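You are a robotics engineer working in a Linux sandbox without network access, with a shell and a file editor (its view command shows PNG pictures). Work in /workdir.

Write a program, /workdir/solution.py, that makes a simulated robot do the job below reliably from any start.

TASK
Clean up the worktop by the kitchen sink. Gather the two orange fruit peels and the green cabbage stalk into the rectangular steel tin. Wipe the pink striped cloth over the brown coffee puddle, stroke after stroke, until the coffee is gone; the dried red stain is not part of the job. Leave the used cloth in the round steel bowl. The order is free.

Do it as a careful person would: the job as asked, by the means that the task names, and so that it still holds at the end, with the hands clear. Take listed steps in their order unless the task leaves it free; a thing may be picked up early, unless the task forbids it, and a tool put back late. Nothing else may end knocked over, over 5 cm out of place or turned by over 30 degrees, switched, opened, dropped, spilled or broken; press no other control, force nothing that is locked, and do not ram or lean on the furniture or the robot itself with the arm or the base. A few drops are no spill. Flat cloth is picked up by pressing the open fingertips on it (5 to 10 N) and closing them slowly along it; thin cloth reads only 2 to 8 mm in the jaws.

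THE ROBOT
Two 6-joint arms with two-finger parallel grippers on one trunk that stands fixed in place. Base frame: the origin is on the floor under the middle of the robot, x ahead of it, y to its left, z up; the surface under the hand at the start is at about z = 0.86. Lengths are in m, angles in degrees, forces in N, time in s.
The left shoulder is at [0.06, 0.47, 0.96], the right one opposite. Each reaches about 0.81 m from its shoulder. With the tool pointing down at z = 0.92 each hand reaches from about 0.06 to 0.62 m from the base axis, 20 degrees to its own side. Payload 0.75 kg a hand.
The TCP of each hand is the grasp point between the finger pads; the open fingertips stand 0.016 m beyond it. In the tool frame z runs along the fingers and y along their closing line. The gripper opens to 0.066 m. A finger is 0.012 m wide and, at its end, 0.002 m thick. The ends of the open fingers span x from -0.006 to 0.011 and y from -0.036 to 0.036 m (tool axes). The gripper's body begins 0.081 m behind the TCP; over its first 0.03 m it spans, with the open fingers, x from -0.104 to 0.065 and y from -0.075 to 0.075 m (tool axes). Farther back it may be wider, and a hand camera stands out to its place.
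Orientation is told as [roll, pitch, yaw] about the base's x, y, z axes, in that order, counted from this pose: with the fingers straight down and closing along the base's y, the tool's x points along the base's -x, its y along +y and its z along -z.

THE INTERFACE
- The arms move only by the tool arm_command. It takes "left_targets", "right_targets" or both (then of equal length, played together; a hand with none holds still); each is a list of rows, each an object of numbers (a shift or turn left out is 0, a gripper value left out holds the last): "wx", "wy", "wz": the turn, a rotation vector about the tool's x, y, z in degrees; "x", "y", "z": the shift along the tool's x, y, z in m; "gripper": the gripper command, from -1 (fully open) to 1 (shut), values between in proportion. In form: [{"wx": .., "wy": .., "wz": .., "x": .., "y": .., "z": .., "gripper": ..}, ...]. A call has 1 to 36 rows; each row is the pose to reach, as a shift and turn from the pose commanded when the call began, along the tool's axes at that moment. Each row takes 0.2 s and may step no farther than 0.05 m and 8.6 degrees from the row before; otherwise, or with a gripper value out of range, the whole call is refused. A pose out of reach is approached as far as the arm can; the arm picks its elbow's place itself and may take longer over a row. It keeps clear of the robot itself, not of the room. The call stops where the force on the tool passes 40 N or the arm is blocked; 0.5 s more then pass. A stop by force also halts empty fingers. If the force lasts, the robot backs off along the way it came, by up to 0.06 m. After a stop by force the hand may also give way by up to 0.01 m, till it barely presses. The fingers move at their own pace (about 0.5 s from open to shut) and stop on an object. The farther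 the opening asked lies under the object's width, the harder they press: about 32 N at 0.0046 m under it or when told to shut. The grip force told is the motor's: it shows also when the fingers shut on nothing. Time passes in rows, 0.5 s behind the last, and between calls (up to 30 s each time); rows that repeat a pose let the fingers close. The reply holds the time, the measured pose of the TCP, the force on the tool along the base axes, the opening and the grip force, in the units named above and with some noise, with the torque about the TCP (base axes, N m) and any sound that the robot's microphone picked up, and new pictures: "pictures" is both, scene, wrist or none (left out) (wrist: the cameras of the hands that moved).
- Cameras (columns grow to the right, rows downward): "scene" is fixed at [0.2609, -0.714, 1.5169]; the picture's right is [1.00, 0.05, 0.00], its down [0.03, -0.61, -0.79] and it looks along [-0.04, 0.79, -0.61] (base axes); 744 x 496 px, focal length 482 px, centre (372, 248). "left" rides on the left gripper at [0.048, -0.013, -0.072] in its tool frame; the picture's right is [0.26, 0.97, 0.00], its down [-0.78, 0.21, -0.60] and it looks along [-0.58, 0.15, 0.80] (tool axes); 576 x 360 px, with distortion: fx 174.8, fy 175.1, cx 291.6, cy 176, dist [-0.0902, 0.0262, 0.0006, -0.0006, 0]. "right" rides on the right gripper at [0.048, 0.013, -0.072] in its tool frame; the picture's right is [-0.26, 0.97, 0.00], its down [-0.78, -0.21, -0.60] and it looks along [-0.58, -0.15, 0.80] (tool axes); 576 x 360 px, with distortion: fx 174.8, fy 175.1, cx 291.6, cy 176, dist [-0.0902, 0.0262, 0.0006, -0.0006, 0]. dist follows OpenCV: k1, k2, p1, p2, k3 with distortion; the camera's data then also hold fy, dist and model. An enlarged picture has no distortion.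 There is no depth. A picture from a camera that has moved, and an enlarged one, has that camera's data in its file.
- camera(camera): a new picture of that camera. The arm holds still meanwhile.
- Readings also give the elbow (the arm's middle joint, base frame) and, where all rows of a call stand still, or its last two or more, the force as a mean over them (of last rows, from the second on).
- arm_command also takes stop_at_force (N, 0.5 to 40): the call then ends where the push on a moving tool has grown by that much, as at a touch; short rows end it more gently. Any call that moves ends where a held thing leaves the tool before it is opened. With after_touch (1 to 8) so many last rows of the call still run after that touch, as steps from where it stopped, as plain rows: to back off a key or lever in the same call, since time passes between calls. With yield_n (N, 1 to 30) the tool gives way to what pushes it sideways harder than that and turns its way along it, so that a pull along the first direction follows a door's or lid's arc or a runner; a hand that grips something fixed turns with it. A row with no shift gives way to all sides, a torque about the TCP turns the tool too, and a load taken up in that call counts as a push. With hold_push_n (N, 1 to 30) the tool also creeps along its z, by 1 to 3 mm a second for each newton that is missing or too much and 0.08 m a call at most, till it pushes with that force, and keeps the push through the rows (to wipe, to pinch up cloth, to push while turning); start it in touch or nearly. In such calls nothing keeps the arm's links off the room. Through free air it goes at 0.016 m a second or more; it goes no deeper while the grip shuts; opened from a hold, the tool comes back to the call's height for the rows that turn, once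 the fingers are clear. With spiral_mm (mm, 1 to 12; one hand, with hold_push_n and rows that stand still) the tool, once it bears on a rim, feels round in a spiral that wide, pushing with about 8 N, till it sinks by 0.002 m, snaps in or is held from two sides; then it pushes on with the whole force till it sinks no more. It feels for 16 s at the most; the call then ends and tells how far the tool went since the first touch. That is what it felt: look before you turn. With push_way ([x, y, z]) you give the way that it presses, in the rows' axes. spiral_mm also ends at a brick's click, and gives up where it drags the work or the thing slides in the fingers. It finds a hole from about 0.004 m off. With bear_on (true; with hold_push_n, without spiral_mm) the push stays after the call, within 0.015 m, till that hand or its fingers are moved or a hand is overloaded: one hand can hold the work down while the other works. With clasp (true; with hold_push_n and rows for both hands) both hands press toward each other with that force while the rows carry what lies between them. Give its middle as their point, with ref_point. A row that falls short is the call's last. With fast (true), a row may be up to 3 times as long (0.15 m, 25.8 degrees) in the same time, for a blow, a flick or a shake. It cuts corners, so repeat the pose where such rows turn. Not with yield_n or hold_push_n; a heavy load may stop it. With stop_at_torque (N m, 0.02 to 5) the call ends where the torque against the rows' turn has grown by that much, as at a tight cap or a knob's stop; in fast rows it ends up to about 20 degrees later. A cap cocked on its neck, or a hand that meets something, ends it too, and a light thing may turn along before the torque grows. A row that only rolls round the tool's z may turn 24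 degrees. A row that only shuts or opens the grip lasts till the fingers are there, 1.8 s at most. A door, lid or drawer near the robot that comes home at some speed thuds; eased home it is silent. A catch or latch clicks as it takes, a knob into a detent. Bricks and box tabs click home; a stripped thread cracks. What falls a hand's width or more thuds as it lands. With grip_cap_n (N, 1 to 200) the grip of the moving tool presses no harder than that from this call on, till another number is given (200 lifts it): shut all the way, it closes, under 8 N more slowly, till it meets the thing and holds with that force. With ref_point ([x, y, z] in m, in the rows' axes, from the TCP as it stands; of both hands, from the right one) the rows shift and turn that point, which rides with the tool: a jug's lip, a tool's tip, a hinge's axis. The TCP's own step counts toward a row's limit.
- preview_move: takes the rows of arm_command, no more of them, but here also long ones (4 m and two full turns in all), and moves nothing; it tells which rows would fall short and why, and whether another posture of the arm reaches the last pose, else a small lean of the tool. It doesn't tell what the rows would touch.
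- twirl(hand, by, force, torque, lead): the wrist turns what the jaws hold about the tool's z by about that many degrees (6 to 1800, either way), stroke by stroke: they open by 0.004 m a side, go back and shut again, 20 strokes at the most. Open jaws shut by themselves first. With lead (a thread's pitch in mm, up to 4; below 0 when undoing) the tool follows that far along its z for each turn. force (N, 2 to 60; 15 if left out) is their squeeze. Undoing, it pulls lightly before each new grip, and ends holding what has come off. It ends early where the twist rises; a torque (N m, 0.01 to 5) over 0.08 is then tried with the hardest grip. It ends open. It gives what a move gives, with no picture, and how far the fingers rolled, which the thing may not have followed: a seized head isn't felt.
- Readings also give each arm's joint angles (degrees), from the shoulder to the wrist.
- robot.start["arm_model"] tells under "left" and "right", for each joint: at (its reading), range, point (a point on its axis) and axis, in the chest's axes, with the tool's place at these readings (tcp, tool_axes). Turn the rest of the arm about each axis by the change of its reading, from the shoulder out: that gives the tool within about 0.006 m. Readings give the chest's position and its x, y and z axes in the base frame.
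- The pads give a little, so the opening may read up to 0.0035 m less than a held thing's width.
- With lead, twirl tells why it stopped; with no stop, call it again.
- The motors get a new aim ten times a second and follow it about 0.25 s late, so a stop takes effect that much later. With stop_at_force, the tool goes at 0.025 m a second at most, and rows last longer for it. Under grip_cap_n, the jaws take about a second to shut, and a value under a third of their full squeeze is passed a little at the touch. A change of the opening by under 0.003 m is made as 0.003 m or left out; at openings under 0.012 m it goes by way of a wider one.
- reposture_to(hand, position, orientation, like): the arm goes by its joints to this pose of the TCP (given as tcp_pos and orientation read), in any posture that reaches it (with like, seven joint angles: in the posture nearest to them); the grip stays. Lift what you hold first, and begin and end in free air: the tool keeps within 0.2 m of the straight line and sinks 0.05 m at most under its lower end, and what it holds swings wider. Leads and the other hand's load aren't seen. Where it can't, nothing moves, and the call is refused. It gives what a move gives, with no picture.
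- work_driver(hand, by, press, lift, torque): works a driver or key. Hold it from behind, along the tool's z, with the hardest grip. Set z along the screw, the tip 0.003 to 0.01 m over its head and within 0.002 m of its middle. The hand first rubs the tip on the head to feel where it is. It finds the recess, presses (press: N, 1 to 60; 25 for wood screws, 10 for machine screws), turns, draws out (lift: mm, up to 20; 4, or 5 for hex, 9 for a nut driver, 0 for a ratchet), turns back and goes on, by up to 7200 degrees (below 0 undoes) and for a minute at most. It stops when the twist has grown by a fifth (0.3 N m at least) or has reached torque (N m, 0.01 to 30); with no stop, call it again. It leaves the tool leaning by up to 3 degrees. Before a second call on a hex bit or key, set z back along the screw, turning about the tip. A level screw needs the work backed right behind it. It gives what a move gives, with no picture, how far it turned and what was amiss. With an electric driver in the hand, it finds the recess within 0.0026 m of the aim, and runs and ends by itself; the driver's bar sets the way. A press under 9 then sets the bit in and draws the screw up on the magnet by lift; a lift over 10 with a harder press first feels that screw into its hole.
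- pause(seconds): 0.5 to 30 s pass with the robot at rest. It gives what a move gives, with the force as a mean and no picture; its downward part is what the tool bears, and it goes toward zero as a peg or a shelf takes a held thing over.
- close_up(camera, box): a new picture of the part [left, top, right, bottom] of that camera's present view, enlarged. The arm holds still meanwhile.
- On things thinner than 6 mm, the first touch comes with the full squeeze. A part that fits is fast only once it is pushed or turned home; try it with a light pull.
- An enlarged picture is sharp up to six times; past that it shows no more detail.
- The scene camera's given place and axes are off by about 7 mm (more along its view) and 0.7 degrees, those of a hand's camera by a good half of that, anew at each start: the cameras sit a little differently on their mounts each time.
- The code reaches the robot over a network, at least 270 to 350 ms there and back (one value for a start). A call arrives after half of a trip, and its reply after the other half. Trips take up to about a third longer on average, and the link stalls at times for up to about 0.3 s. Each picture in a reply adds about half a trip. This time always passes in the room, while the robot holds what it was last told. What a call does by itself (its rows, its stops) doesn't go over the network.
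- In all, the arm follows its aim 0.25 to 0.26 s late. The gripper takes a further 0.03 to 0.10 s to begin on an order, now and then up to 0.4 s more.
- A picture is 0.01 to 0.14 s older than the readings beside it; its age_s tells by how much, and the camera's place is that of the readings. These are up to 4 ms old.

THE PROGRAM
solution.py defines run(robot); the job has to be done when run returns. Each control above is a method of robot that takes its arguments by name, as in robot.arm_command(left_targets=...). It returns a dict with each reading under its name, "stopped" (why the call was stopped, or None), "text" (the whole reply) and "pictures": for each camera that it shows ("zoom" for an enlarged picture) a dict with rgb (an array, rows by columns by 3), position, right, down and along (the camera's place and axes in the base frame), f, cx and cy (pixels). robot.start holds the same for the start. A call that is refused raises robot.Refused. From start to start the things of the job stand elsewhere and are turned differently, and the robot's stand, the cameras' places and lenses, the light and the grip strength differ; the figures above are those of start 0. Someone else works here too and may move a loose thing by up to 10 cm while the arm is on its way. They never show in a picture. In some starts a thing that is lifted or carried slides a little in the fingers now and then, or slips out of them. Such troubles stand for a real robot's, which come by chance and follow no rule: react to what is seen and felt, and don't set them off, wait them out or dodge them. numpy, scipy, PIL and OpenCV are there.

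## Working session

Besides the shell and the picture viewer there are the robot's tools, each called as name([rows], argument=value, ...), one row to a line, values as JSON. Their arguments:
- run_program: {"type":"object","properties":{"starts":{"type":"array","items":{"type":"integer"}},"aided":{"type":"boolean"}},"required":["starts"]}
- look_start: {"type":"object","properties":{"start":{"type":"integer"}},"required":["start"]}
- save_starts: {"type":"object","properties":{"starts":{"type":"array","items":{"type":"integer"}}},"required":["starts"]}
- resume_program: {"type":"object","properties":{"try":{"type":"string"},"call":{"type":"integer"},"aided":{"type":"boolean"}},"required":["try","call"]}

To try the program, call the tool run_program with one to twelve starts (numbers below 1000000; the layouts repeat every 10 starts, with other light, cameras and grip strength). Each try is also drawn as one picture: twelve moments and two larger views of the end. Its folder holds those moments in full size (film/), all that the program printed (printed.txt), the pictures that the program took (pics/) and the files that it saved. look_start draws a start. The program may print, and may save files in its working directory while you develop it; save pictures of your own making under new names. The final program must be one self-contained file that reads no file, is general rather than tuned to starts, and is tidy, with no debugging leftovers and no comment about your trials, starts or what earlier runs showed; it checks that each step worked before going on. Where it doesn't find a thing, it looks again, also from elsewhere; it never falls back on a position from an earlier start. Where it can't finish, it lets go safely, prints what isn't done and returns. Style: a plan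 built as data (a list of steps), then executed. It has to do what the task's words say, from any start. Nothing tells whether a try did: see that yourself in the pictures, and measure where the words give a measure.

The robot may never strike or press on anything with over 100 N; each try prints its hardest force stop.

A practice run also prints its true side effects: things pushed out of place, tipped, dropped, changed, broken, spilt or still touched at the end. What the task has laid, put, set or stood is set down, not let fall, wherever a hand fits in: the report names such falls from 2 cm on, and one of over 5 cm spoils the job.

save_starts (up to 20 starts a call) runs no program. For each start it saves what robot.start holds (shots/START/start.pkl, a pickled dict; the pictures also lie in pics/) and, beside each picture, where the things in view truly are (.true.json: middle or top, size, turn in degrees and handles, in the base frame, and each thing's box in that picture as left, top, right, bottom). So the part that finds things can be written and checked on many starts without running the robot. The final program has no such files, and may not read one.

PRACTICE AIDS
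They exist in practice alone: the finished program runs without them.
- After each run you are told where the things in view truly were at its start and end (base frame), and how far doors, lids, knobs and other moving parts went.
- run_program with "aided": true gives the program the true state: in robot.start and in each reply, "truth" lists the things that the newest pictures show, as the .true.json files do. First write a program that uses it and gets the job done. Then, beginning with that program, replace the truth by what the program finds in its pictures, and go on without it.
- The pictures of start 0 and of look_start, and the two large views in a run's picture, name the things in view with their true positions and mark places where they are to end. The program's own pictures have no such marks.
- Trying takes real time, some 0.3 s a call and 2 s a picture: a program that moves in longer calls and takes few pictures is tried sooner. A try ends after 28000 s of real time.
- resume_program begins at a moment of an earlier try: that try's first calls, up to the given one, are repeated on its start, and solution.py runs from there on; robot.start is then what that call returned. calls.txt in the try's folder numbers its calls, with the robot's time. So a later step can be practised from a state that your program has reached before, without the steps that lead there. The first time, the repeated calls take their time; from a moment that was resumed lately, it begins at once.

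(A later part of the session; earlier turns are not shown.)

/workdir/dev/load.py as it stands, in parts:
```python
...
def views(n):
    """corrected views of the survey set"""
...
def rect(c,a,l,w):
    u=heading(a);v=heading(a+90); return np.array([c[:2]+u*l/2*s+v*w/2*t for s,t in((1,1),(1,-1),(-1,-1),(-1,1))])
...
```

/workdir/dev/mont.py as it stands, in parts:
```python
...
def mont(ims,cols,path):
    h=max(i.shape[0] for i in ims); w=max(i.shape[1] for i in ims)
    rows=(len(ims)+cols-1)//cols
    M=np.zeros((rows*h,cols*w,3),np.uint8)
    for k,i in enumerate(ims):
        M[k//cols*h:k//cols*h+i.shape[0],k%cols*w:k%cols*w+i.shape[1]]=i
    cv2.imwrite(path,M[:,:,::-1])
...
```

```bash
cd /workdir && cat src/30_find.py && cat dev/load.py dev/base.py dev/show.py dev/mont.py && ls dev runs
```

```text
# ---------------------------------------------------------------- finding things
# Colours are told relative to the bare worktop, which counts as (1, 1, 1).

def is_pink(rgb):
    r, g, b = np.moveaxis(rgb, -1, 0)
    return (r > 1.2 * g) & (b > 0.93 * g) & (b > 0.6 * r) & (r > 0.3)


def is_mint(rgb):
    r, g, b = np.moveaxis(rgb, -1, 0)
    return (g > 1.1 * r) & (b > 0.86 * g) & (b < 1.01 * g) & (g > 0.4)


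def is_peel(rgb):
    r, g, b = np.moveaxis(rgb, -1, 0)
    return (b < 0.86 * g) & (b < 0.78 * r) & (g < 0.96 * r) & (g > 0.5 * r) & (r > 0.5)


def is_stalk(rgb):
    r, g, b = np.moveaxis(rgb, -1, 0)
    return (b < 0.85 * g) & (g > 0.96 * r) & (g > 0.35)


def is_coffee(rgb):
    r, g, b = np.moveaxis(rgb, -1, 0)
    return (b < 0.8 * g) & (g < 0.84 * r) & (r > 0.25) & (r < 0.85)


def is_worktop(rgb):
    return (rgb.min(-1) > 0.8 * rgb.max(-1)) & (rgb.min(-1) > 0.4)


SCRAP_COLOURS = {'peel': is_peel, 'stalk': is_stalk}


@dataclass
class Thing:
    xy: np.ndarray
    yaw: float = 0.0        # of its long axis
    score: float = 1.0
    kind: str = ''
    base: float = TOP       # the height of what it rests on

    def local(self, xy):
        return (np.asarray(xy)[..., :2] - self.xy) @ np.array([heading(self.yaw), heading(self.yaw + 90)]).T

    def place(self, uv):
        return self.xy + np.asarray(uv) @ np.array([heading(self.yaw), heading(self.yaw + 90)])


def patches(mask, step, least, bridge=0.0):
    """The connected parts of a mask that cover at least so many square metres, largest first."""
    mask = cv2.morphologyEx(mask.astype(np.uint8), cv2.MORPH_OPEN, np.ones((3, 3)))
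    if bridge:
        size = int(bridge / step) | 1
        mask = cv2.morphologyEx(mask, cv2.MORPH_CLOSE, cv2.getStructuringElement(cv2.MORPH_ELLIPSE, (size, size)))
    count, labels, stats, _ = cv2.connectedComponentsWithStats(mask)
    areas = stats[:, cv2.CC_STAT_AREA] * step ** 2
    return [labels == k for k in sorted(range(1, count), key=lambda k: -areas[k]) if areas[k] >= least]


def silhouette(view, plane, z, footprint, base, height):
    """What an upright body with this footprint covers on a map at height z, from 0 to 1."""
    points = np.vstack([np.c_[footprint, np.full(len(footprint), h)] for h in (base, base + height)])
    reach = (view.eye[2] - z) / np.maximum(view.eye[2] - points[:, 2:], 0.01)
    cells = plane.to_cells(view.eye[:2] + (points[:, :2] - view.eye[:2]) * reach)
    cover = np.zeros(plane.seen.shape, np.uint8)
    cv2.fillConvexPoly(cover, cv2.convexHull((cells[:, ::-1] * 16).astype(np.int32)), 255, cv2.LINE_AA, 4)
    return cover / 255.0


def find_door(view):
    """The near right corner of the mint door, which stands out farthest of the appliances."""
    plane = view.map(TOP + 0.008, (0.25, -0.2), (0.7, 0.7), 0.002)
    mint = (is_mint(cv2.blur(plane.rgb, (3, 3))) & plane.seen).astype(np.float32)
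    starts = np.minimum(mint[3:-4], mint[7:]) * (1 - mint[:-7]) * plane.seen[:-7]
    row = int(np.argmax(starts.sum(1))) + 3
    foot = patches(np.repeat(mint[row + 2:row + 5].min(0)[None], 3, 0), plane.step, 1.5e-4, bridge=0.02)
    if starts[row - 3].sum() * plane.step < 0.1 or not foot:
        return None
    column = min(np.flatnonzero(part[1])[0] for part in foot)
    if not plane.seen[row:row + 5, max(column - 5, 0)].all():
        return None
    return plane.to_xy([row - 1.5, column])


SCRAP_OUTLINE = np.array([(1, 0.15), (0.35, 1), (-0.35, 1), (-1, 0.15), (-1, -0.15), (-0.35, -1), (0.35, -1),
                          (1, -0.15)]) * SCRAP[:2] / 2 * 0.95


def fit_scrap(view, guess):
    """Fits a scrap's outline to the picture; what is neither scrap nor worktop may be hiding it."""
    z = guess.base + SCRAP[2] / 2
    plane = view.map(z, guess.xy - 0.05, guess.xy + 0.05)
    own = SCRAP_COLOURS[guess.kind](plane.rgb) & plane.seen
    other = is_worktop(plane.rgb) & plane.seen & ~own
    evidence = cv2.GaussianBlur(own - 1.0 * other, (0, 0), 1.0)

    def cover(x):
        outline = Thing(guess.xy + x[:2] * 0.001, guess.yaw + 2 * x[2]).place(SCRAP_OUTLINE)
        return silhouette(view, plane, z, outline, guess.base, SCRAP[2])

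    fits = [minimize(lambda x: 0.1 * x[:2] @ x[:2] - np.sum(cover(x) * evidence), np.zeros(3), method='Nelder-Mead',
                     options={'initial_simplex': np.vstack([np.zeros(3), 4 * np.eye(3)]) + [0, 0, swing],
                              'xatol': 0.2, 'fatol': 1.0}) for swing in (-15, 0, 15)]
    x = min(fits, key=lambda fit: fit.fun).x
    body = cover(x)
    return Thing(guess.xy + x[:2] * 0.001, wrap(guess.yaw + 2 * x[2], 180), np.sum(body * evidence) / body.sum(),
                 guess.kind, guess.base)


def find_scraps(view, low, high, mirrors=(), base=TOP):
    """The scraps within these bounds. mirrors: footprints and heights of steel things to look past."""
    z = base + SCRAP[2] / 2
    plane = view.map(z, low, high)
    free = plane.seen.copy()
    for footprint, height in mirrors:
        free &= silhouette(view, plane, z, footprint, TOP, height) < 0.5
    rgb, found = cv2.blur(plane.rgb, (3, 3)), []
    for kind, colour in SCRAP_COLOURS.items():
        for part in patches(colour(rgb) & free, plane.step, 3e-4):
            points = plane.to_xy(np.argwhere(part))
            if len(points) * plane.step ** 2 > 4.5e-3 or (kind == 'peel' and np.median(rgb[part][:, 0]) < 0.75):
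                continue
            for _ in range(2):
                long_axis = np.linalg.eigh(np.cov(points.T))[1][:, 1]
                guess = Thing(points.mean(0), np.degrees(np.arctan2(long_axis[1], long_axis[0])), 0, kind, base)
                scrap = fit_scrap(view, guess)
                if scrap.score > 0.3:
                    found.append(scrap)
                points = points[np.any(np.abs(scrap.local(points)) > SCRAP[:2] / 2 + 0.006, 1)]
                if len(points) * plane.step ** 2 < 6e-4:
                    break
    return found


def tin_outline():
    """Points on the tin's rim, their normals and the side that each belongs to."""
    long, short = TIN[0] / 2 - 0.0015, TIN[1] / 2 - 0.0015
    rows = [(u, s * short, 0, 1, s > 0) for s in (-1, 1) for u in np.linspace(-1, 1, 24) * (long - 0.012)]
    rows += [(s * long, v, 1, 0, 2 + (s > 0)) for s in (-1, 1) for v in np.linspace(-1, 1, 10) * (short - 0.012)]
    return np.array(rows)


def bowl_outline():
    angles = np.arange(0, 360, 6)
    return np.c_[heading(angles).T * (BOWL_RADIUS - 0.002), heading(angles).T, angles // 90]


def edge_field(view, z, low, high, step, blur):
    """A map and, for each of its cells, how strongly an edge runs there and which way."""
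    plane = view.map(z, low, high, step)
    grey = cv2.GaussianBlur(np.sqrt(plane.rgb.mean(2)), (0, 0), 0.8)
    gx, gy = np.gradient(grey, step)
    tensor = np.dstack([gx * gx, gx * gy, gy * gy]) / (gx * gx + gy * gy + (0.03 / step) ** 2)[..., None]
    soft = is_pink(plane.rgb) | is_peel(plane.rgb) | is_stalk(plane.rgb)
    blind = cv2.dilate((soft | ~plane.seen).astype(np.uint8), np.ones((5, 5))) > 0
    tensor[blind] = (0.3, 0, 0.3)
    return plane, cv2.GaussianBlur(tensor, (0, 0), blur / step)


def edge_weights(normals):
    """Weights on an edge field that reward edges across these normals and fine those along them."""
    x, y = normals.T
    return np.stack([x * x - 0.5 * y * y, 3 * x * y, y * y - 0.5 * x * x], -1)


def search_rim(view, outline, z, low, high, yaws):
    """The best place for a rim with its middle within these bounds."""
    step, pad = 0.002, 46
    plane, edges = edge_field(view, z, np.asarray(low) - pad * step, np.asarray(high) + pad * step, step, 0.002)
    rows, columns = np.array(plane.seen.shape) - 2 * pad
    best = Thing(np.asarray(low), score=-1)
    for yaw in yaws:
        frame, sides = Thing(np.zeros(2), yaw), np.zeros((4, rows, columns))
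        offsets = np.round(frame.place(outline[::2, :2]) / step).astype(int) + pad
        weights = edge_weights(frame.place(outline[::2, 2:4]))
        for (i, j), weight, side in zip(offsets, weights, outline[::2, 4].astype(int)):
            sides[side] += edges[i:i + rows, j:j + columns] @ weight / np.sum(outline[::2, 4] == side)
        score = np.sqrt(sides.clip(0)).mean(0) ** 2
        if score.max() > best.score:
            best = Thing(plane.to_xy(np.add(np.unravel_index(score.argmax(), score.shape), pad)), yaw, score.max())
    return best


def fit_rim(view, outline, z, guess, give=0.0):
    """Refines a rim's place. give: how far its height may be off."""
    plane, edges = edge_field(view, z, guess.xy - 0.11, guess.xy + 0.11, 0.001, 0.0012)

    def thing(x):
        return Thing(guess.xy + x[:2] * 0.001, guess.yaw + x[2])

    def score(x):
        rim, scale = thing(x), 1 + x[3] * give / 4 / (view.eye[2] - z)
        cells = plane.to_cells(view.eye[:2] + (rim.place(outline[:, :2]) - view.eye[:2]) * scale).T
        sampled = np.stack([map_coordinates(edges[..., k], cells, order=1) for k in range(3)], -1)
        along = np.sum(sampled * edge_weights(rim.place(outline[:, 2:4]) - rim.xy), 1)
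        return np.mean([np.sqrt(max(along[outline[:, 4] == side].mean(), 0)) for side in range(4)]) ** 2

    starts = [np.array([i, j, 0.0, 0.0]) for i, j in ((0, 0), (4, 0), (-4, 0), (0, 4), (0, -4))]
    fits = [minimize(lambda x: 0.002 * x[3] ** 2 - score(x), start, method='Nelder-Mead',
                     options={'initial_simplex': start + np.vstack([np.zeros(4), 2 * np.eye(4)]),
                              'xatol': 0.1, 'fatol': 1e-3}) for start in starts]
    x = min(fits, key=lambda fit: fit.fun).x
    rim = thing(x)
    rim.score = score(x)
    return rim


def find_tin(view, low, high, yaws=range(0, 180, 3), give=0.008):
    z = TOP + TIN[2]
    return fit_rim(view, tin_outline(), z, search_rim(view, tin_outline(), z, low, high, yaws), give)


def find_bowl(view, low, high):
    z = TOP + BOWL_HEIGHT
    return fit_rim(view, bowl_outline(), z, search_rim(view, bowl_outline(), z, low, high, [0]), 0.008)


def find_patch(view, colour, low, high, least, bridge=0.0):
    """The largest patch of a colour on the worktop: its points, and whether all of it is in view."""
    plane = view.map(TOP, low, high, 0.002)
    parts = patches(colour(plane.rgb) & plane.seen, plane.step, least, bridge)
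    if not parts:
        return None, False
    hidden = cv2.dilate(parts[0].astype(np.uint8), np.ones((5, 5))).astype(bool) & ~plane.seen
    return plane.to_xy(np.argwhere(parts[0])), hidden.sum() < 10


import sys,glob,pickle,time; sys.path.insert(0,'/workdir/dev')
from mont import mont
exec(''.join(open(f).read() for f in sorted(glob.glob('/workdir/src/*.py'))))
def pics(run):
    L=pickle.load(open(f'/workdir/runs/{run}/log.pkl','rb'));last={}
    hand=None
    for t,o in L:
        last={**last,**o}
        for c,p in o['pictures'].items():
            if c=='scene': continue
            if c!='zoom': hand=c
            yield t,c,hand,p,last
def raw(p,o,h,D=np.eye(3)):
    return View(p,np.array(o[h+'_tcp_pos']),turn('xyz',o[h+'_orientation'])@FINGERS_DOWN,D,o[h+'_finger_gap'])
def views(n):
    """corrected views of the survey set"""
    import os
    f=f'/workdir/dev/cache{n}.pkl'
    P=list(pics(f'006_start{n}'))
    if not os.path.exists(f):
        W={'left':[],'right':[]}
        for t,c,h,p,o in P:
            if c=='zoom': continue
            v=raw(p,o,h); v.balance(TOP,(0.25,-0.4),(0.42,0.4))
            q=o[h+'_joint angles'][0]*(1 if h=='left' else -1)
            W[h].append(turn('z',q)@squaring_turn(v,np.radians(2.5)))
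        print(n,*[np.degrees(w).round(1) for w in W['left']])
        pickle.dump(W,open(f,'wb'))
    W=pickle.load(open(f,'rb'));V=[]
    for t,c,h,p,o in P:
        q=o[h+'_joint angles'][0]*(1 if h=='left' else -1)
        v=raw(p,o,h,Rotation.from_rotvec(turn('z',-q)@np.median(W[h],0)).as_matrix()); v.balance(TOP,(0.25,-0.4),(0.42,0.4)); v.hand=h; v.kind=c
        V.append(v)
    T={}
    for t in P[0][4]['truth']: T.setdefault(t['name'],[]).append(t)
    return V,T
def u8(m,k=170): return np.ascontiguousarray((m.rgb*k*np.where(m.seen,1,0.5)[...,None]+np.where(m.seen,0,1)[...,None]*[0,0,60]).clip(0,255).astype(np.uint8))
def poly(im,m,pts,col=(255,0,0)): cv2.polylines(im,[(m.to_cells(pts)[:,::-1]*8).round().astype(np.int32)],True,col,1,cv2.LINE_AA,3)
def rect(c,a,l,w):
    u=heading(a);v=heading(a+90); return np.array([c[:2]+u*l/2*s+v*w/2*t for s,t in((1,1),(1,-1),(-1,-1),(-1,1))])
np.set_printoptions(suppress=True,linewidth=200)
import pickle, numpy as np, cv2
from scipy.spatial.transform import Rotation as Rot
DOWN = np.diag([-1.0, 1.0, -1.0])
def rpy(r, p, y):
    return Rot.from_euler('xyz', [r, p, y], degrees=True).as_matrix() @ DOWN
class Rig:
    def __init__(s, robot):
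        s.r = robot; s.last = robot.start; s.log = [('start', robot.start)]
    def call(s, name, tag='', **kw):
        out = getattr(s.r, name)(**kw)
        if 'left_tcp_pos' in out or 'right_tcp_pos' in out:
            s.last = {**s.last, **out}
        s.log.append((tag or name, out))
        return out
    def pose(s, h):
        return np.array(s.last[h + '_tcp_pos']), rpy(*s.last[h + '_orientation'])
    def rows(s, h, p, R=None, grip=None, step=0.03, ang=7.0):
        p0, R0 = s.pose(h)
        d = R0.T @ (np.array(p) - p0)
        w = np.zeros(3) if R is None else Rot.from_matrix(R0.T @ R).as_rotvec(degrees=True)
        n = int(max(1, np.ceil(np.linalg.norm(d) / step), np.ceil(np.linalg.norm(w) / ang)))
        rows = []
        for k in range(1, n + 1):
            row = dict(zip(('x', 'y', 'z', 'wx', 'wy', 'wz'), map(float, np.r_[d, w] * k / n)))
            if grip is not None: row['gripper'] = grip
            rows.append(row)
        return rows
    def go(s, h, p, R=None, grip=None, step=0.03, tag='', **kw):
        rows = s.rows(h, p, R, grip, step)
        out = s.call('arm_command', tag, **{h + '_targets': rows}, **kw)
        if tag != 'wipe': s.show(h, tag, p)
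        return out
    def show(s, h, tag='', p=None):
        o = s.last
        print(tag, h, 't', o['time'], 'want', None if p is None else np.round(p, 4), 'at', o[h + '_tcp_pos'], o[h + '_orientation'], 'F', o[h + '_contact_force'], 'gap', o[h + '_finger_gap'], o[h + '_grasp_force'], o.get('stopped'))
    def save(s, name='log.pkl'):
        pickle.dump(s.log, open(name, 'wb'))
import sys; sys.path.insert(0,'/workdir/dev')
from mont import *
def show(run,sel=None,cols=3,w=500,cams=None):
    L=pickle.load(open(f'/workdir/runs/{run}/log.pkl','rb'))
    ims=[]
    for k,(t,o) in enumerate(L):
        if k==0: continue
        for c,p in o.get('pictures',{}).items():
            if cams and c not in cams: continue
            i=p['rgb']; i=cv2.resize(i,(w,int(w*i.shape[0]/i.shape[1])),interpolation=cv2.INTER_AREA); cv2.putText(i,f'{len(ims)} {t}',(5,18),0,0.6,(255,255,0),2); ims.append(i)
    print(len(ims))
    if sel is not None: ims=[ims[i] for i in sel if i<len(ims)]
    mont(ims,cols,'/workdir/dev/z.png')
import pickle,sys,numpy as np,cv2
def mont(ims,cols,path):
    h=max(i.shape[0] for i in ims); w=max(i.shape[1] for i in ims)
    rows=(len(ims)+cols-1)//cols
    M=np.zeros((rows*h,cols*w,3),np.uint8)
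    for k,i in enumerate(ims):
        M[k//cols*h:k//cols*h+i.shape[0],k%cols*w:k%cols*w+i.shape[1]]=i
    cv2.imwrite(path,M[:,:,::-1])
if __name__=='__main__':
    for a,b in ((0,6),(6,12)):
        ims=[]
        for n in range(a,b):
            s=pickle.load(open(f'shots/{n}/start.pkl','rb'))
            i=np.ascontiguousarray(s['pictures']['scene']['rgb']); cv2.putText(i,str(n),(10,30),0,1,(255,255,0),2); ims.append(i)
        mont(ims,2,f'dev/m{a}.png')
dev:
base.py
cache20.pkl
cache21.pkl
cache22.pkl
cache23.pkl
cache24.pkl
cache25.pkl
cache26.pkl
cache27.pkl
cache28.pkl
cache29.pkl
cam.py
e1.py
e2.py
e3.py
e4.py
h0.png
h5.png
lines.py
load.py
m0.png
m6.png
mont.py
show.py
z.png
z2.png

runs:
002_start9
003_start9
004_start9
005_start9
006_start20
006_start21
006_start22
006_start23
006_start24
006_start25
006_start26
006_start27
006_start28
006_start29
```

View /workdir/start0/pics/000_scene.png

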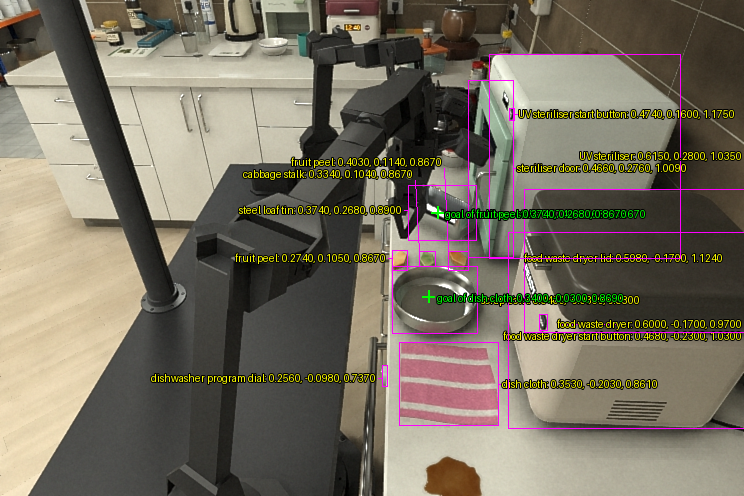

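```bash
cd /workdir && cat dev/e4.py dev/e3.py && python -c "
import sys; sys.path.insert(0,'dev')
from load import *
for n in range(20,30):
    V,T=views(n)
    print(n)
    for k,v in T.items():
        for t in v: print('   ',k,{a:b for a,b in t.items() if a not in('name','box','boxes')})
    break
"; nproc
```

```text
def hproj(p, X):
    c = (np.array(X) - p['position']) @ np.array([p['right'], p['down'], p['along']]).T
    x, y = c[0] / c[2], c[1] / c[2]; r = x * x + y * y; f = 1 + p['dist'][0] * r + p['dist'][1] * r * r
    return p['f'] * x * f + p['cx'], p['fy'] * y * f + p['cy']
def run(robot):
    g = Rig(robot); g.show = lambda *a: None
    T = {t['name']: np.array(t['centre']) for t in robot.start['truth']}
    x0 = T['dish cloth'][0] - 0.353
    def R(h, pitch=-15):
        return Rot.from_euler('y', pitch, degrees=True).as_matrix() @ rpy(0, 0, -15 if h == 'left' else 15)
    def zoom(h, o, P, w):
        u, v = hproj(o['pictures'][h], P)
        g.call('close_up', 'zoom', camera=h, box=[int(max(0, u - w * 1.6)), int(max(0, v - w)), int(min(576, u + w * 1.6)), int(min(360, v + w))])
    try:
        g.go('right', [0.24, -0.35, 1.12], R('right'), pictures='wrist', tag='sv')
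        g.go('left', [0.24, 0.1, 1.12], R('left'), pictures='wrist', tag='sv')
        o = g.go('left', [0.28 + x0, 0.25, 1.12], R('left'), pictures='wrist', tag='sv')
        zoom('left', o, T['steel loaf tin'], 65)
        o = g.go('left', [0.30 + x0, T['steel loaf tin'][1] + 0.02, 1.05], R('left', -25), pictures='wrist', tag='sv')
        zoom('left', o, T['steel loaf tin'], 85)
        g.go('left', [0.24, 0.35, 1.12], R('left'))
        g.go('right', [0.28 + x0, -0.25, 1.12], R('right'), pictures='wrist', tag='sv')
        o = g.go('right', [0.28 + x0, T['scrap bowl'][1] - 0.03, 1.1], R('right'), pictures='wrist', tag='sv')
    finally:
        g.save()
SC = dict(position=np.array([-0.4202,  0.4122,  1.4983]), right=np.array([-0.4221, -0.9065,  0.]), down=np.array([-0.4623,  0.2153, -0.8602]), along=np.array([ 0.7798, -0.3631, -0.51]), f=681.4, cx=372, cy=248)
def zoom_at(g, P, half=60):
    p = SC; d = np.array(P) - p['position']
    u = p['cx'] + p['f'] * d @ p['right'] / (d @ p['along']); v = p['cy'] + p['f'] * d @ p['down'] / (d @ p['along'])
    box = [max(0, u - 1.5 * half), max(0, v - half), min(744, u + 1.5 * half), min(496, v + half)]
    return g.call('close_up', 'zoom', camera='scene', box=[int(b) for b in box])
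def run(robot):
    g = Rig(robot)
    try:
        P = np.array([0.353, -0.34, 0.86])
        for rep in range(6):
            for x, y in ((0.353, -0.42), (0.353, -0.22)) if rep < 1 else ((0.328, -0.24), (0.328, -0.43), (0.378, -0.43), (0.378, -0.24)) if rep % 2 else ((0.353, -0.43), (0.353, -0.22)):
                o = g.go('right', [x, y, g.pose('right')[0][2]], None, step=0.015, hold_push_n=5, tag='wipe')
            o = g.go('right', [0.353, -0.15, g.pose('right')[0][2]], None, step=0.015, hold_push_n=5, tag='wipe')
            zoom_at(g, P, 50)
        g.go('right', [0.353, -0.2, 1.02], rpy(0, 0, -90), step=0.02, tag='lift')
        g.go('right', [0.33, -0.39, 1.02], rpy(0, 0, -90), step=0.02, pictures='wrist', tag='lift')
        g.go('right', [0.28, -0.33, 1.06], rpy(0, 0, 0), step=0.02, pictures='wrist', tag='lift')
        g.go('right', [0.33, -0.33, 1.06], rpy(0, -20, 0), step=0.02, pictures='wrist', tag='lift')
    finally:
        g.save()
20
    fruit peel {'centre': [0.274, 0.105, 0.867], 'size': [0.058, 0.031, 0.014], 'yaw': -106.0, 'tilt': 0, 'foot_top_z': [0.86, 0.874]}
    fruit peel {'centre': [0.403, 0.114, 0.867], 'size': [0.058, 0.031, 0.014], 'yaw': -63.0, 'tilt': 0, 'foot_top_z': [0.86, 0.874]}
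    steel loaf tin {'centre': [0.374, 0.268, 0.89], 'size': [0.075, 0.16, 0.06], 'yaw': 46.0, 'tilt': 0, 'foot_top_z': [0.86, 0.92]}
    cabbage stalk {'centre': [0.334, 0.104, 0.867], 'size': [0.058, 0.031, 0.014], 'yaw': -90.0, 'tilt': 0, 'foot_top_z': [0.86, 0.874]}
    dish cloth {'centre': [0.353, -0.203, 0.861], 'corners': [[0.428, -0.13, 0.862], [0.279, -0.123, 0.861], [0.274, -0.272, 0.862], [0.424, -0.28, 0.861]], 'top_z': 0.862, 'own_corners': [[0.279, -0.123, 0.861], [0.274, -0.272, 0.862], [0.424, -0.28, 0.861], [0.428, -0.13, 0.862]], 'lies_open': 1.0}
    scrap bowl {'centre': [0.34, -0.03, 0.88], 'size': [0.16, 0.152, 0.041], 'yaw': -90.0, 'tilt': 0, 'foot_top_z': [0.86, 0.901]}
    UV steriliser start button {'centre': [0.474, 0.16, 1.175], 'handles': [[0.471, 0.16, 1.175]], 'moves': 'slides', 'axis': [1.0, 0.0, 0.0], 'now': -0.0, 'shut_open': [0.0, 0.002]}
    food waste dryer start button {'centre': [0.468, -0.23, 1.03], 'handles': [[0.466, -0.23, 1.03]], 'moves': 'slides', 'axis': [1.0, 0.0, 0.0], 'now': -0.0, 'shut_open': [0.0, 0.002]}
    steriliser door {'centre': [0.466, 0.276, 1.009], 'handles': [[0.427, 0.145, 1.01]], 'moves': 'turns', 'axis': [0.0, 0.0, -1.0], 'pivot': [0.459, 0.445, 0.86], 'now': 0.0, 'shut_open': [0.0, 100.0]}
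    food waste dryer lid {'centre': [0.598, -0.17, 1.124], 'handles': [[0.456, -0.17, 1.105]], 'moves': 'turns', 'axis': [0.0, 1.0, 0.0], 'pivot': [0.73, -0.17, 1.081], 'now': -0.0, 'shut_open': [0.0, 95.0]}
    food waste dryer {'centre': [0.6, -0.17, 0.97], 'size': [0.24, 0.26, 0.22], 'yaw': -90.0, 'tilt': 0, 'foot_top_z': [0.86, 1.08]}
    dishwasher program dial {'centre': [0.256, -0.098, 0.737], 'handles': [[0.253, -0.098, 0.737]], 'moves': 'turns', 'axis': [1.0, 0.0, 0.0], 'pivot': [0.267, -0.098, 0.737], 'now': 0.0, 'shut_open': [0.0, 240.0]}
    UV steriliser {'centre': [0.615, 0.28, 1.035], 'size': [0.33, 0.28, 0.35], 'yaw': -90.0, 'tilt': 0, 'foot_top_z': [0.86, 1.21]}
2
```

```bash
cd /workdir && cat > dev/lay.py <<'EOF'
import sys; sys.path.insert(0,'/workdir/dev')
from load import *
ims=[]
for n in range(20,30):
    V,T=views(n)
    S=1000
    im=np.full((330,900,3),235,np.uint8)
    def px(p): return np.array([(0.48-p[1])*S,(0.54-p[0])*S])
    def pl(pts,c): cv2.polylines(im,[np.array([px(p) for p in pts]).round().astype(np.int32)],True,c,1,cv2.LINE_AA)
    piv=np.array(T['steriliser door'][0]['pivot']); d=piv[:2]-[0.459,0.445]
    pl([(0.249+d[0],-1),(0.249+d[0],1)],(0,0,0))
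    pl(rect(np.array([0.615,0.28])+d,90,0.33,0.312),(0,150,100))
    pl(rect(np.array([0.6,-0.17])+d,90,0.24,0.26),(100,100,100))
    h=T['steriliser door'][0]['handles'][0]; cv2.circle(im,tuple(px(h).astype(int)),6,(0,0,0),-1)
    s=f'{n} d={d.round(3)}'
    for k,c in(('fruit peel',(255,120,0)),('cabbage stalk',(0,170,0))):
        for t in T[k]: pl(rect(np.array(t['centre']),t['yaw'],0.058,0.031),c); s+=f" ({t['centre'][0]-d[0]:.3f},{t['centre'][1]-d[1]:.3f},{t['yaw']:.0f})"
    t=T['steel loaf tin'][0]; pl(rect(np.array(t['centre']),t['yaw']+90,0.16,0.075),(0,0,255)); s+=f" tin({t['centre'][0]-d[0]:.3f},{t['centre'][1]-d[1]:.3f},{t['yaw']+90:.0f})"
    t=T['scrap bowl'][0]; cv2.circle(im,tuple(px(t['centre']).astype(int)),78,(0,0,255),1); s+=f" bowl({t['centre'][0]-d[0]:.3f},{t['centre'][1]-d[1]:.3f})"
    pl(T['dish cloth'][0]['corners'],(255,0,200))
    cv2.putText(im,str(n),(5,20),0,0.7,(0,0,0),2)
    print(s)
    ims.append(im)
mont(ims,2,'dev/z.png')
EOF
python dev/lay.py
```

```text
20 d=[0. 0.] (0.274,0.105,-106) (0.403,0.114,-63) (0.334,0.104,-90) tin(0.374,0.268,136) bowl(0.340,-0.030)
21 d=[ 0.05 -0.05] (0.279,0.099,-90) (0.389,0.099,-90) (0.341,0.107,88) tin(0.344,0.306,65) bowl(0.340,-0.030)
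22 d=[0. 0.] (0.279,0.099,-90) (0.402,0.091,30) (0.334,0.104,-90) tin(0.341,0.222,4) bowl(0.340,-0.030)
23 d=[ 0.05 -0.05] (0.276,0.106,122) (0.408,0.112,-85) (0.334,0.104,-90) tin(0.348,0.261,57) bowl(0.371,-0.036)
24 d=[0. 0.] (0.270,0.118,-103) (0.420,0.122,-114) (0.334,0.104,-90) tin(0.351,0.287,209) bowl(0.337,-0.038)
25 d=[-0.05  0.  ] (0.279,0.099,-90) (0.402,0.099,-90) (0.334,0.104,-90) tin(0.320,0.185,-1) bowl(0.340,-0.030)
26 d=[ 0.   -0.05] (0.279,0.099,-90) (0.401,0.093,-31) (0.334,0.104,-90) tin(0.348,0.296,131) bowl(0.359,-0.036)
27 d=[-0.05 -0.05] (0.326,0.193,-136) (0.398,0.124,-21) (0.334,0.104,-90) tin(0.358,0.328,117) bowl(0.340,-0.030)
28 d=[-0.05 -0.05] (0.279,0.099,-90) (0.426,0.083,173) (0.340,0.116,16) tin(0.354,0.247,167) bowl(0.340,-0.030)
29 d=[0.   0.05] (0.279,0.099,-90) (0.302,0.193,143) (0.412,0.193,48) tin(0.375,0.327,235) bowl(0.340,-0.030)
```

View /workdir/dev/z.png

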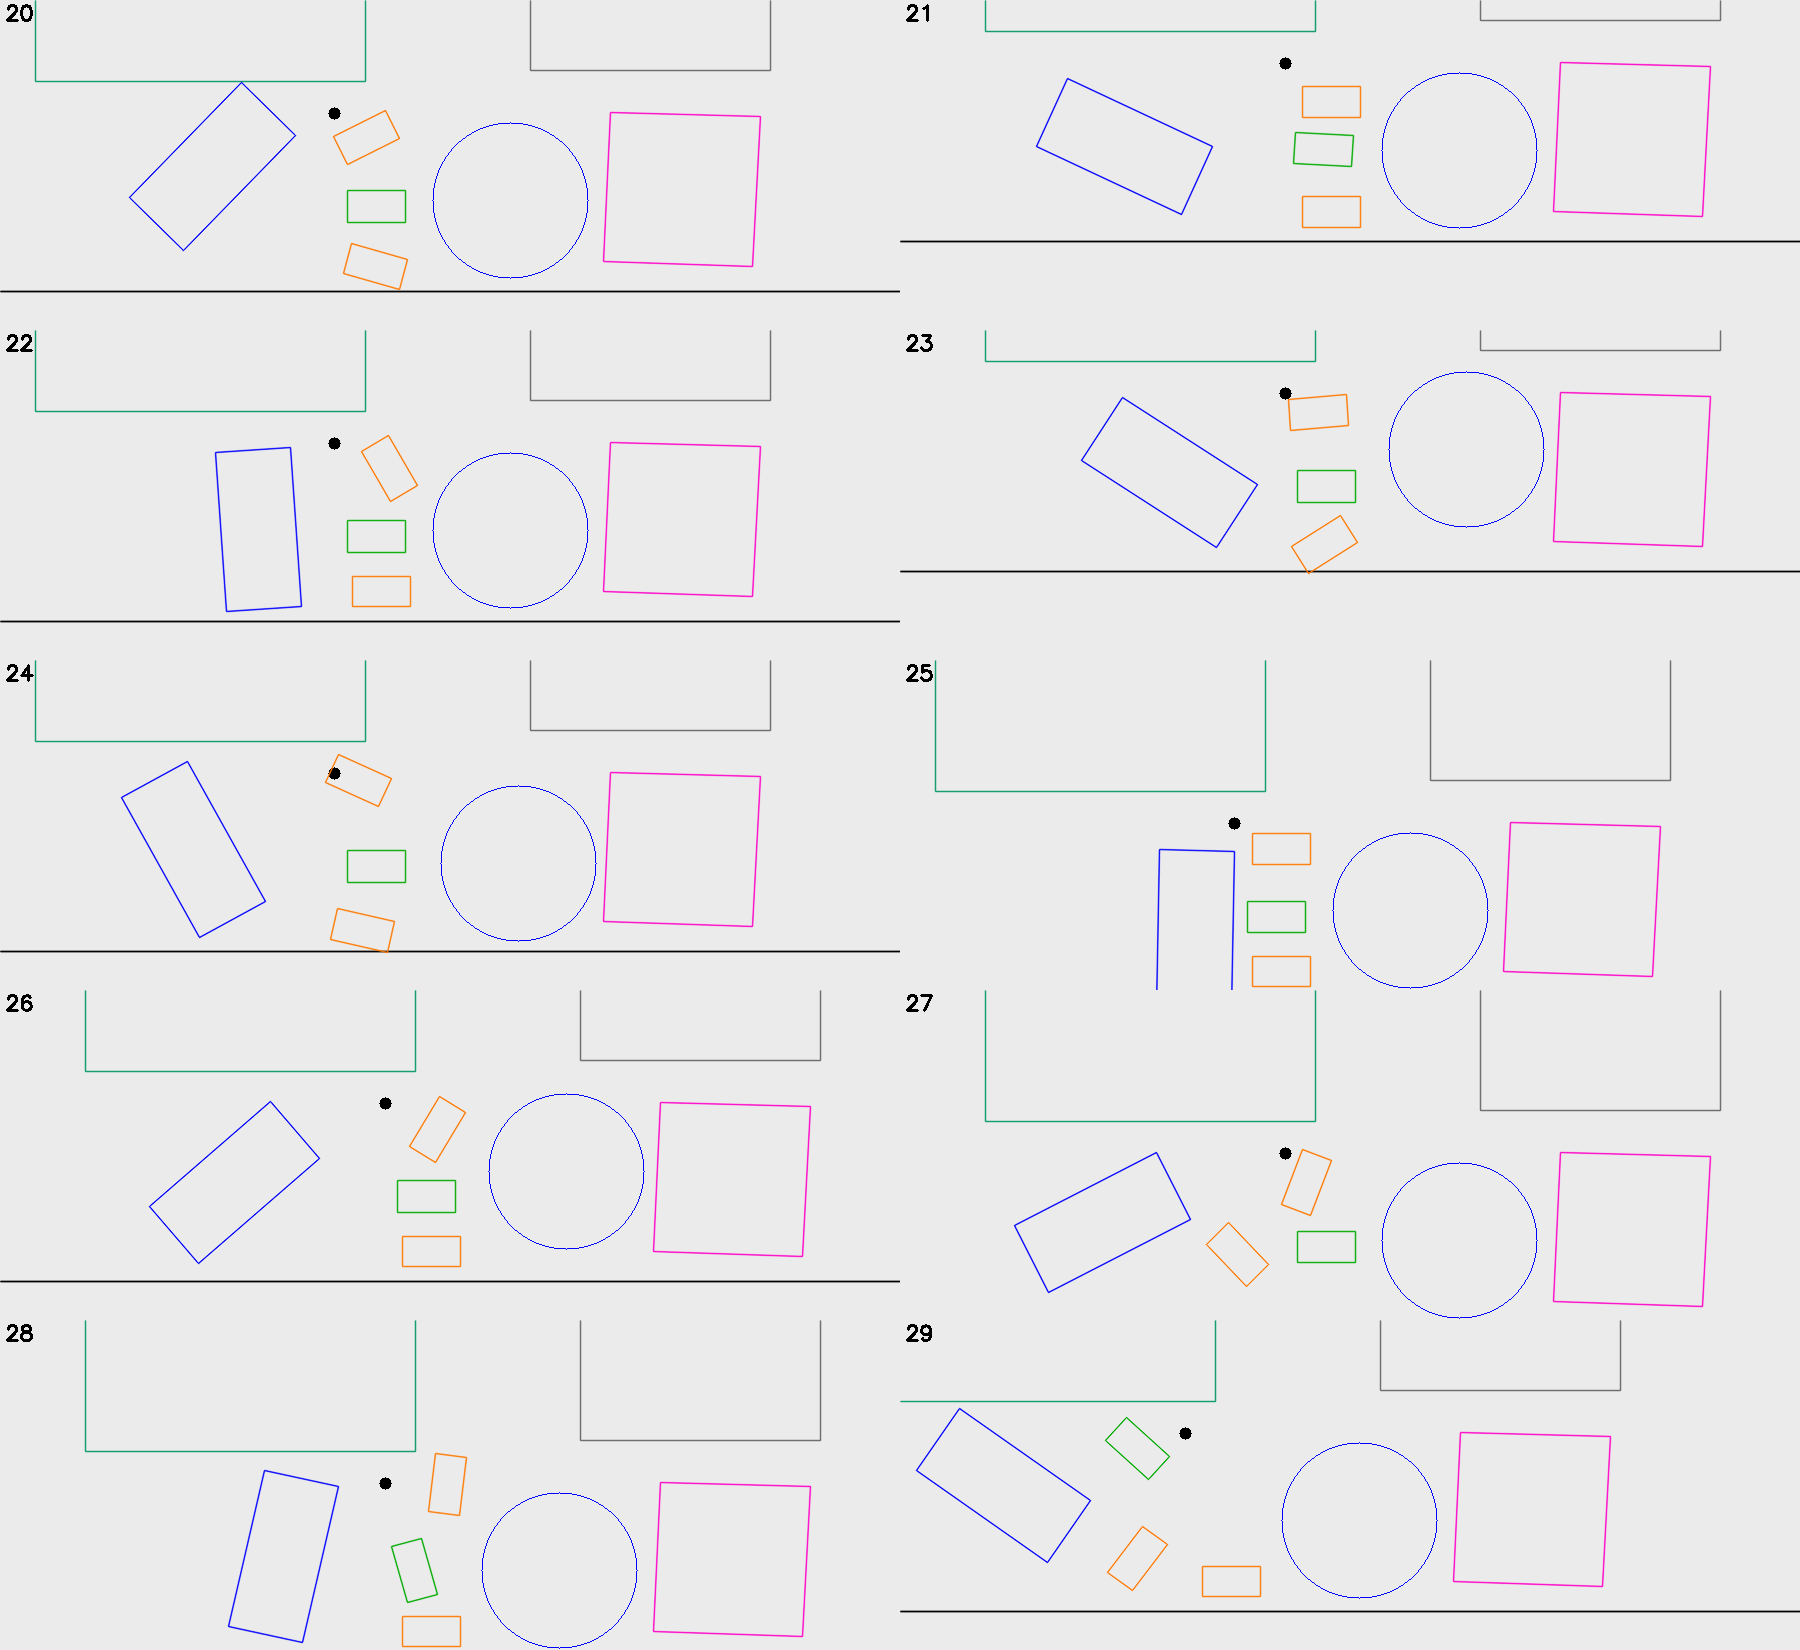

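```bash
cd /workdir && python - <<'EOF'
import pickle,numpy as np
s=pickle.load(open('shots/0/start.pkl','rb'))
print(s.keys())
print(s['arm_model']['left'])
EOF
cat runs/004_start9/printed.txt | head -30; cat dev/e2.py
```

```text
dict_keys(['stopped', 'text', 'time', 'left_tcp_pos', 'left_orientation', 'left_contact_force', 'left_torque', 'left_finger_gap', 'left_grasp_force', 'left_joint angles', 'left_elbow', 'right_tcp_pos', 'right_orientation', 'right_contact_force', 'right_torque', 'right_finger_gap', 'right_grasp_force', 'right_joint angles', 'right_elbow', 'chest position', 'chest axes', 'pictures', 'arm_model'])
{'at': [60.25, 17.03, 0.0, 58.22, 0.01, 105.45, 60.19], 'range': [[-175.0, 175.0], [-104.0, 70.0], [0.0, 0.0], [2.0, 178.0], [-175.0, 175.0], [-105.0, 126.0], [-175.0, 175.0]], 'point': [[0.06, 0.47, -0.0481], [0.06, 0.47, 0.0], [0.06, 0.47, 0.0], [0.1318, 0.3443, 0.2694], [0.2278, 0.1764, 0.3204], [0.2758, 0.0924, 0.3458], [0.2752, 0.0935, 0.2411]], 'axis': [[0.0, 0.0, -1.0], [0.8682, 0.4962, 0.0], [0.0, 0.0, 0.0], [0.8682, 0.4962, 0.0], [-0.4799, 0.8396, -0.2547], [0.8682, 0.4962, -0.0001], [0.0061, -0.0104, 0.9999]], 'slides': [False, False, False, False, False, False, False], 'tcp': [0.2747, 0.0945, 0.1461], 'tool_axes': [[-1.0, 0.0002, 0.0053], [0.0003, 0.9999, 0.0104], [-0.0053, 0.0104, -0.9999]]}
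wipe right t 36.7 want [ 0.353  -0.22    0.8765] at [0.3548, -0.2168, 0.8765] [1.2, 1.7, -90.0] F [10.6, 12.3, 11.7] gap 0.0023 8.7 None
wipe right t 41.0 want [ 0.353  -0.42    0.8765] at [0.3551, -0.4202, 0.8767] [1.3, 1.8, -89.9] F [12.5, 7.9, 12.5] gap 0.0023 7.8 None
wipe right t 45.3 want [ 0.353  -0.22    0.8767] at [0.3514, -0.2312, 0.8766] [1.4, 1.3, -90.2] F [-8.2, -12.4, 9.9] gap 0.0023 8.7 None
wipe right t 49.4 want [ 0.353  -0.42    0.8766] at [0.3555, -0.4093, 0.8766] [1.3, 1.7, -89.9] F [13.1, 8.0, 12.8] gap 0.0023 7.6 None
wipe right t 53.5 want [ 0.353  -0.22    0.8766] at [0.3517, -0.2303, 0.8764] [1.4, 1.3, -90.2] F [-8.9, -12.3, 9.7] gap 0.0023 8.0 None
lift right t 56.7 want [ 0.353 -0.2    1.02 ] at [0.3522, -0.1972, 0.9987] [-2.2, -1.6, -89.9] F [-1.3, -2.4, -8.9] gap 0.0023 7.9 None
def zoom_at(g, P, half=60):
    p = g.r.start['pictures']['scene']; d = np.array(P) - p['position']
    u = p['cx'] + p['f'] * d @ p['right'] / (d @ p['along']); v = p['cy'] + p['f'] * d @ p['down'] / (d @ p['along'])
    box = [max(0, u - 1.5 * half), max(0, v - half), min(744, u + 1.5 * half), min(496, v + half)]
    return g.call('close_up', 'zoom', camera='scene', box=[int(b) for b in box])
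def run(robot):
    g = Rig(robot)
    try:
        P = np.array([0.2, 0.2, 1.02]); cam = robot.start['pictures']['scene']['position']
        x = cam - P - [0, 0, 0.05]; x /= np.linalg.norm(x); y = np.cross([0, 0, -1], x); y /= np.linalg.norm(y); z = np.cross(x, y)
        R = np.array([x, y, z]).T
        g.go('left', P, R, grip=-0.2); g.go('left', P, R, grip=-0.2); zoom_at(g, P - z * 0.07, 85)
        R = np.array([-y, x, z]).T
        g.go('left', P, R); g.go('left', P, R); zoom_at(g, P - z * 0.07, 85)
        g.go('left', [0.25, 0.4, 1.1], rpy(0, 0, 0), grip=-1)
        C = np.array([0.353, -0.153, 0.861]); R = rpy(0, 0, -90)
        g.go('right', [0.33, -0.153, 1.05], R, pictures='wrist', tag='look')
        g.go('right', C + [0, 0, 0.06], R); g.go('right', C + [0, 0, 0.04], R, pictures='wrist', tag='look')
        o = g.go('right', C + [0, 0, 0.0], R, step=0.004, stop_at_force=8, tag='touch'); print(o['text'][:300])
        zoom_at(g, C)
        rows = [{'gripper': -1.0}] * 6 + [{'gripper': float(a)} for a in np.linspace(-1, 1, 16)] + [{'gripper': 1.0}] * 3
        o = g.call('arm_command', right_targets=rows, hold_push_n=7, pictures='wrist'); g.show('right', 'pinch'); print(o['text'][:300])
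        zoom_at(g, C)
        g.go('right', C + [0, 0, 0.16], R, step=0.02, pictures='wrist', tag='lift')
        zoom_at(g, C + [0, 0, 0.1], 80)
    finally:
        g.save()
```

```bash
cd /workdir && python - <<'EOF'
import sys; sys.path.insert(0,'/workdir/dev')
from load import *
ims=[]
for n in (24,28):
    V,T=views(n)
    for i in (3,6):
        ims.append(cv2.resize(V[i].rgb,None,fx=1.5,fy=1.5,interpolation=cv2.INTER_CUBIC))
mont(ims,2,'dev/z.png')
EOF
```

```text
(no output)
```

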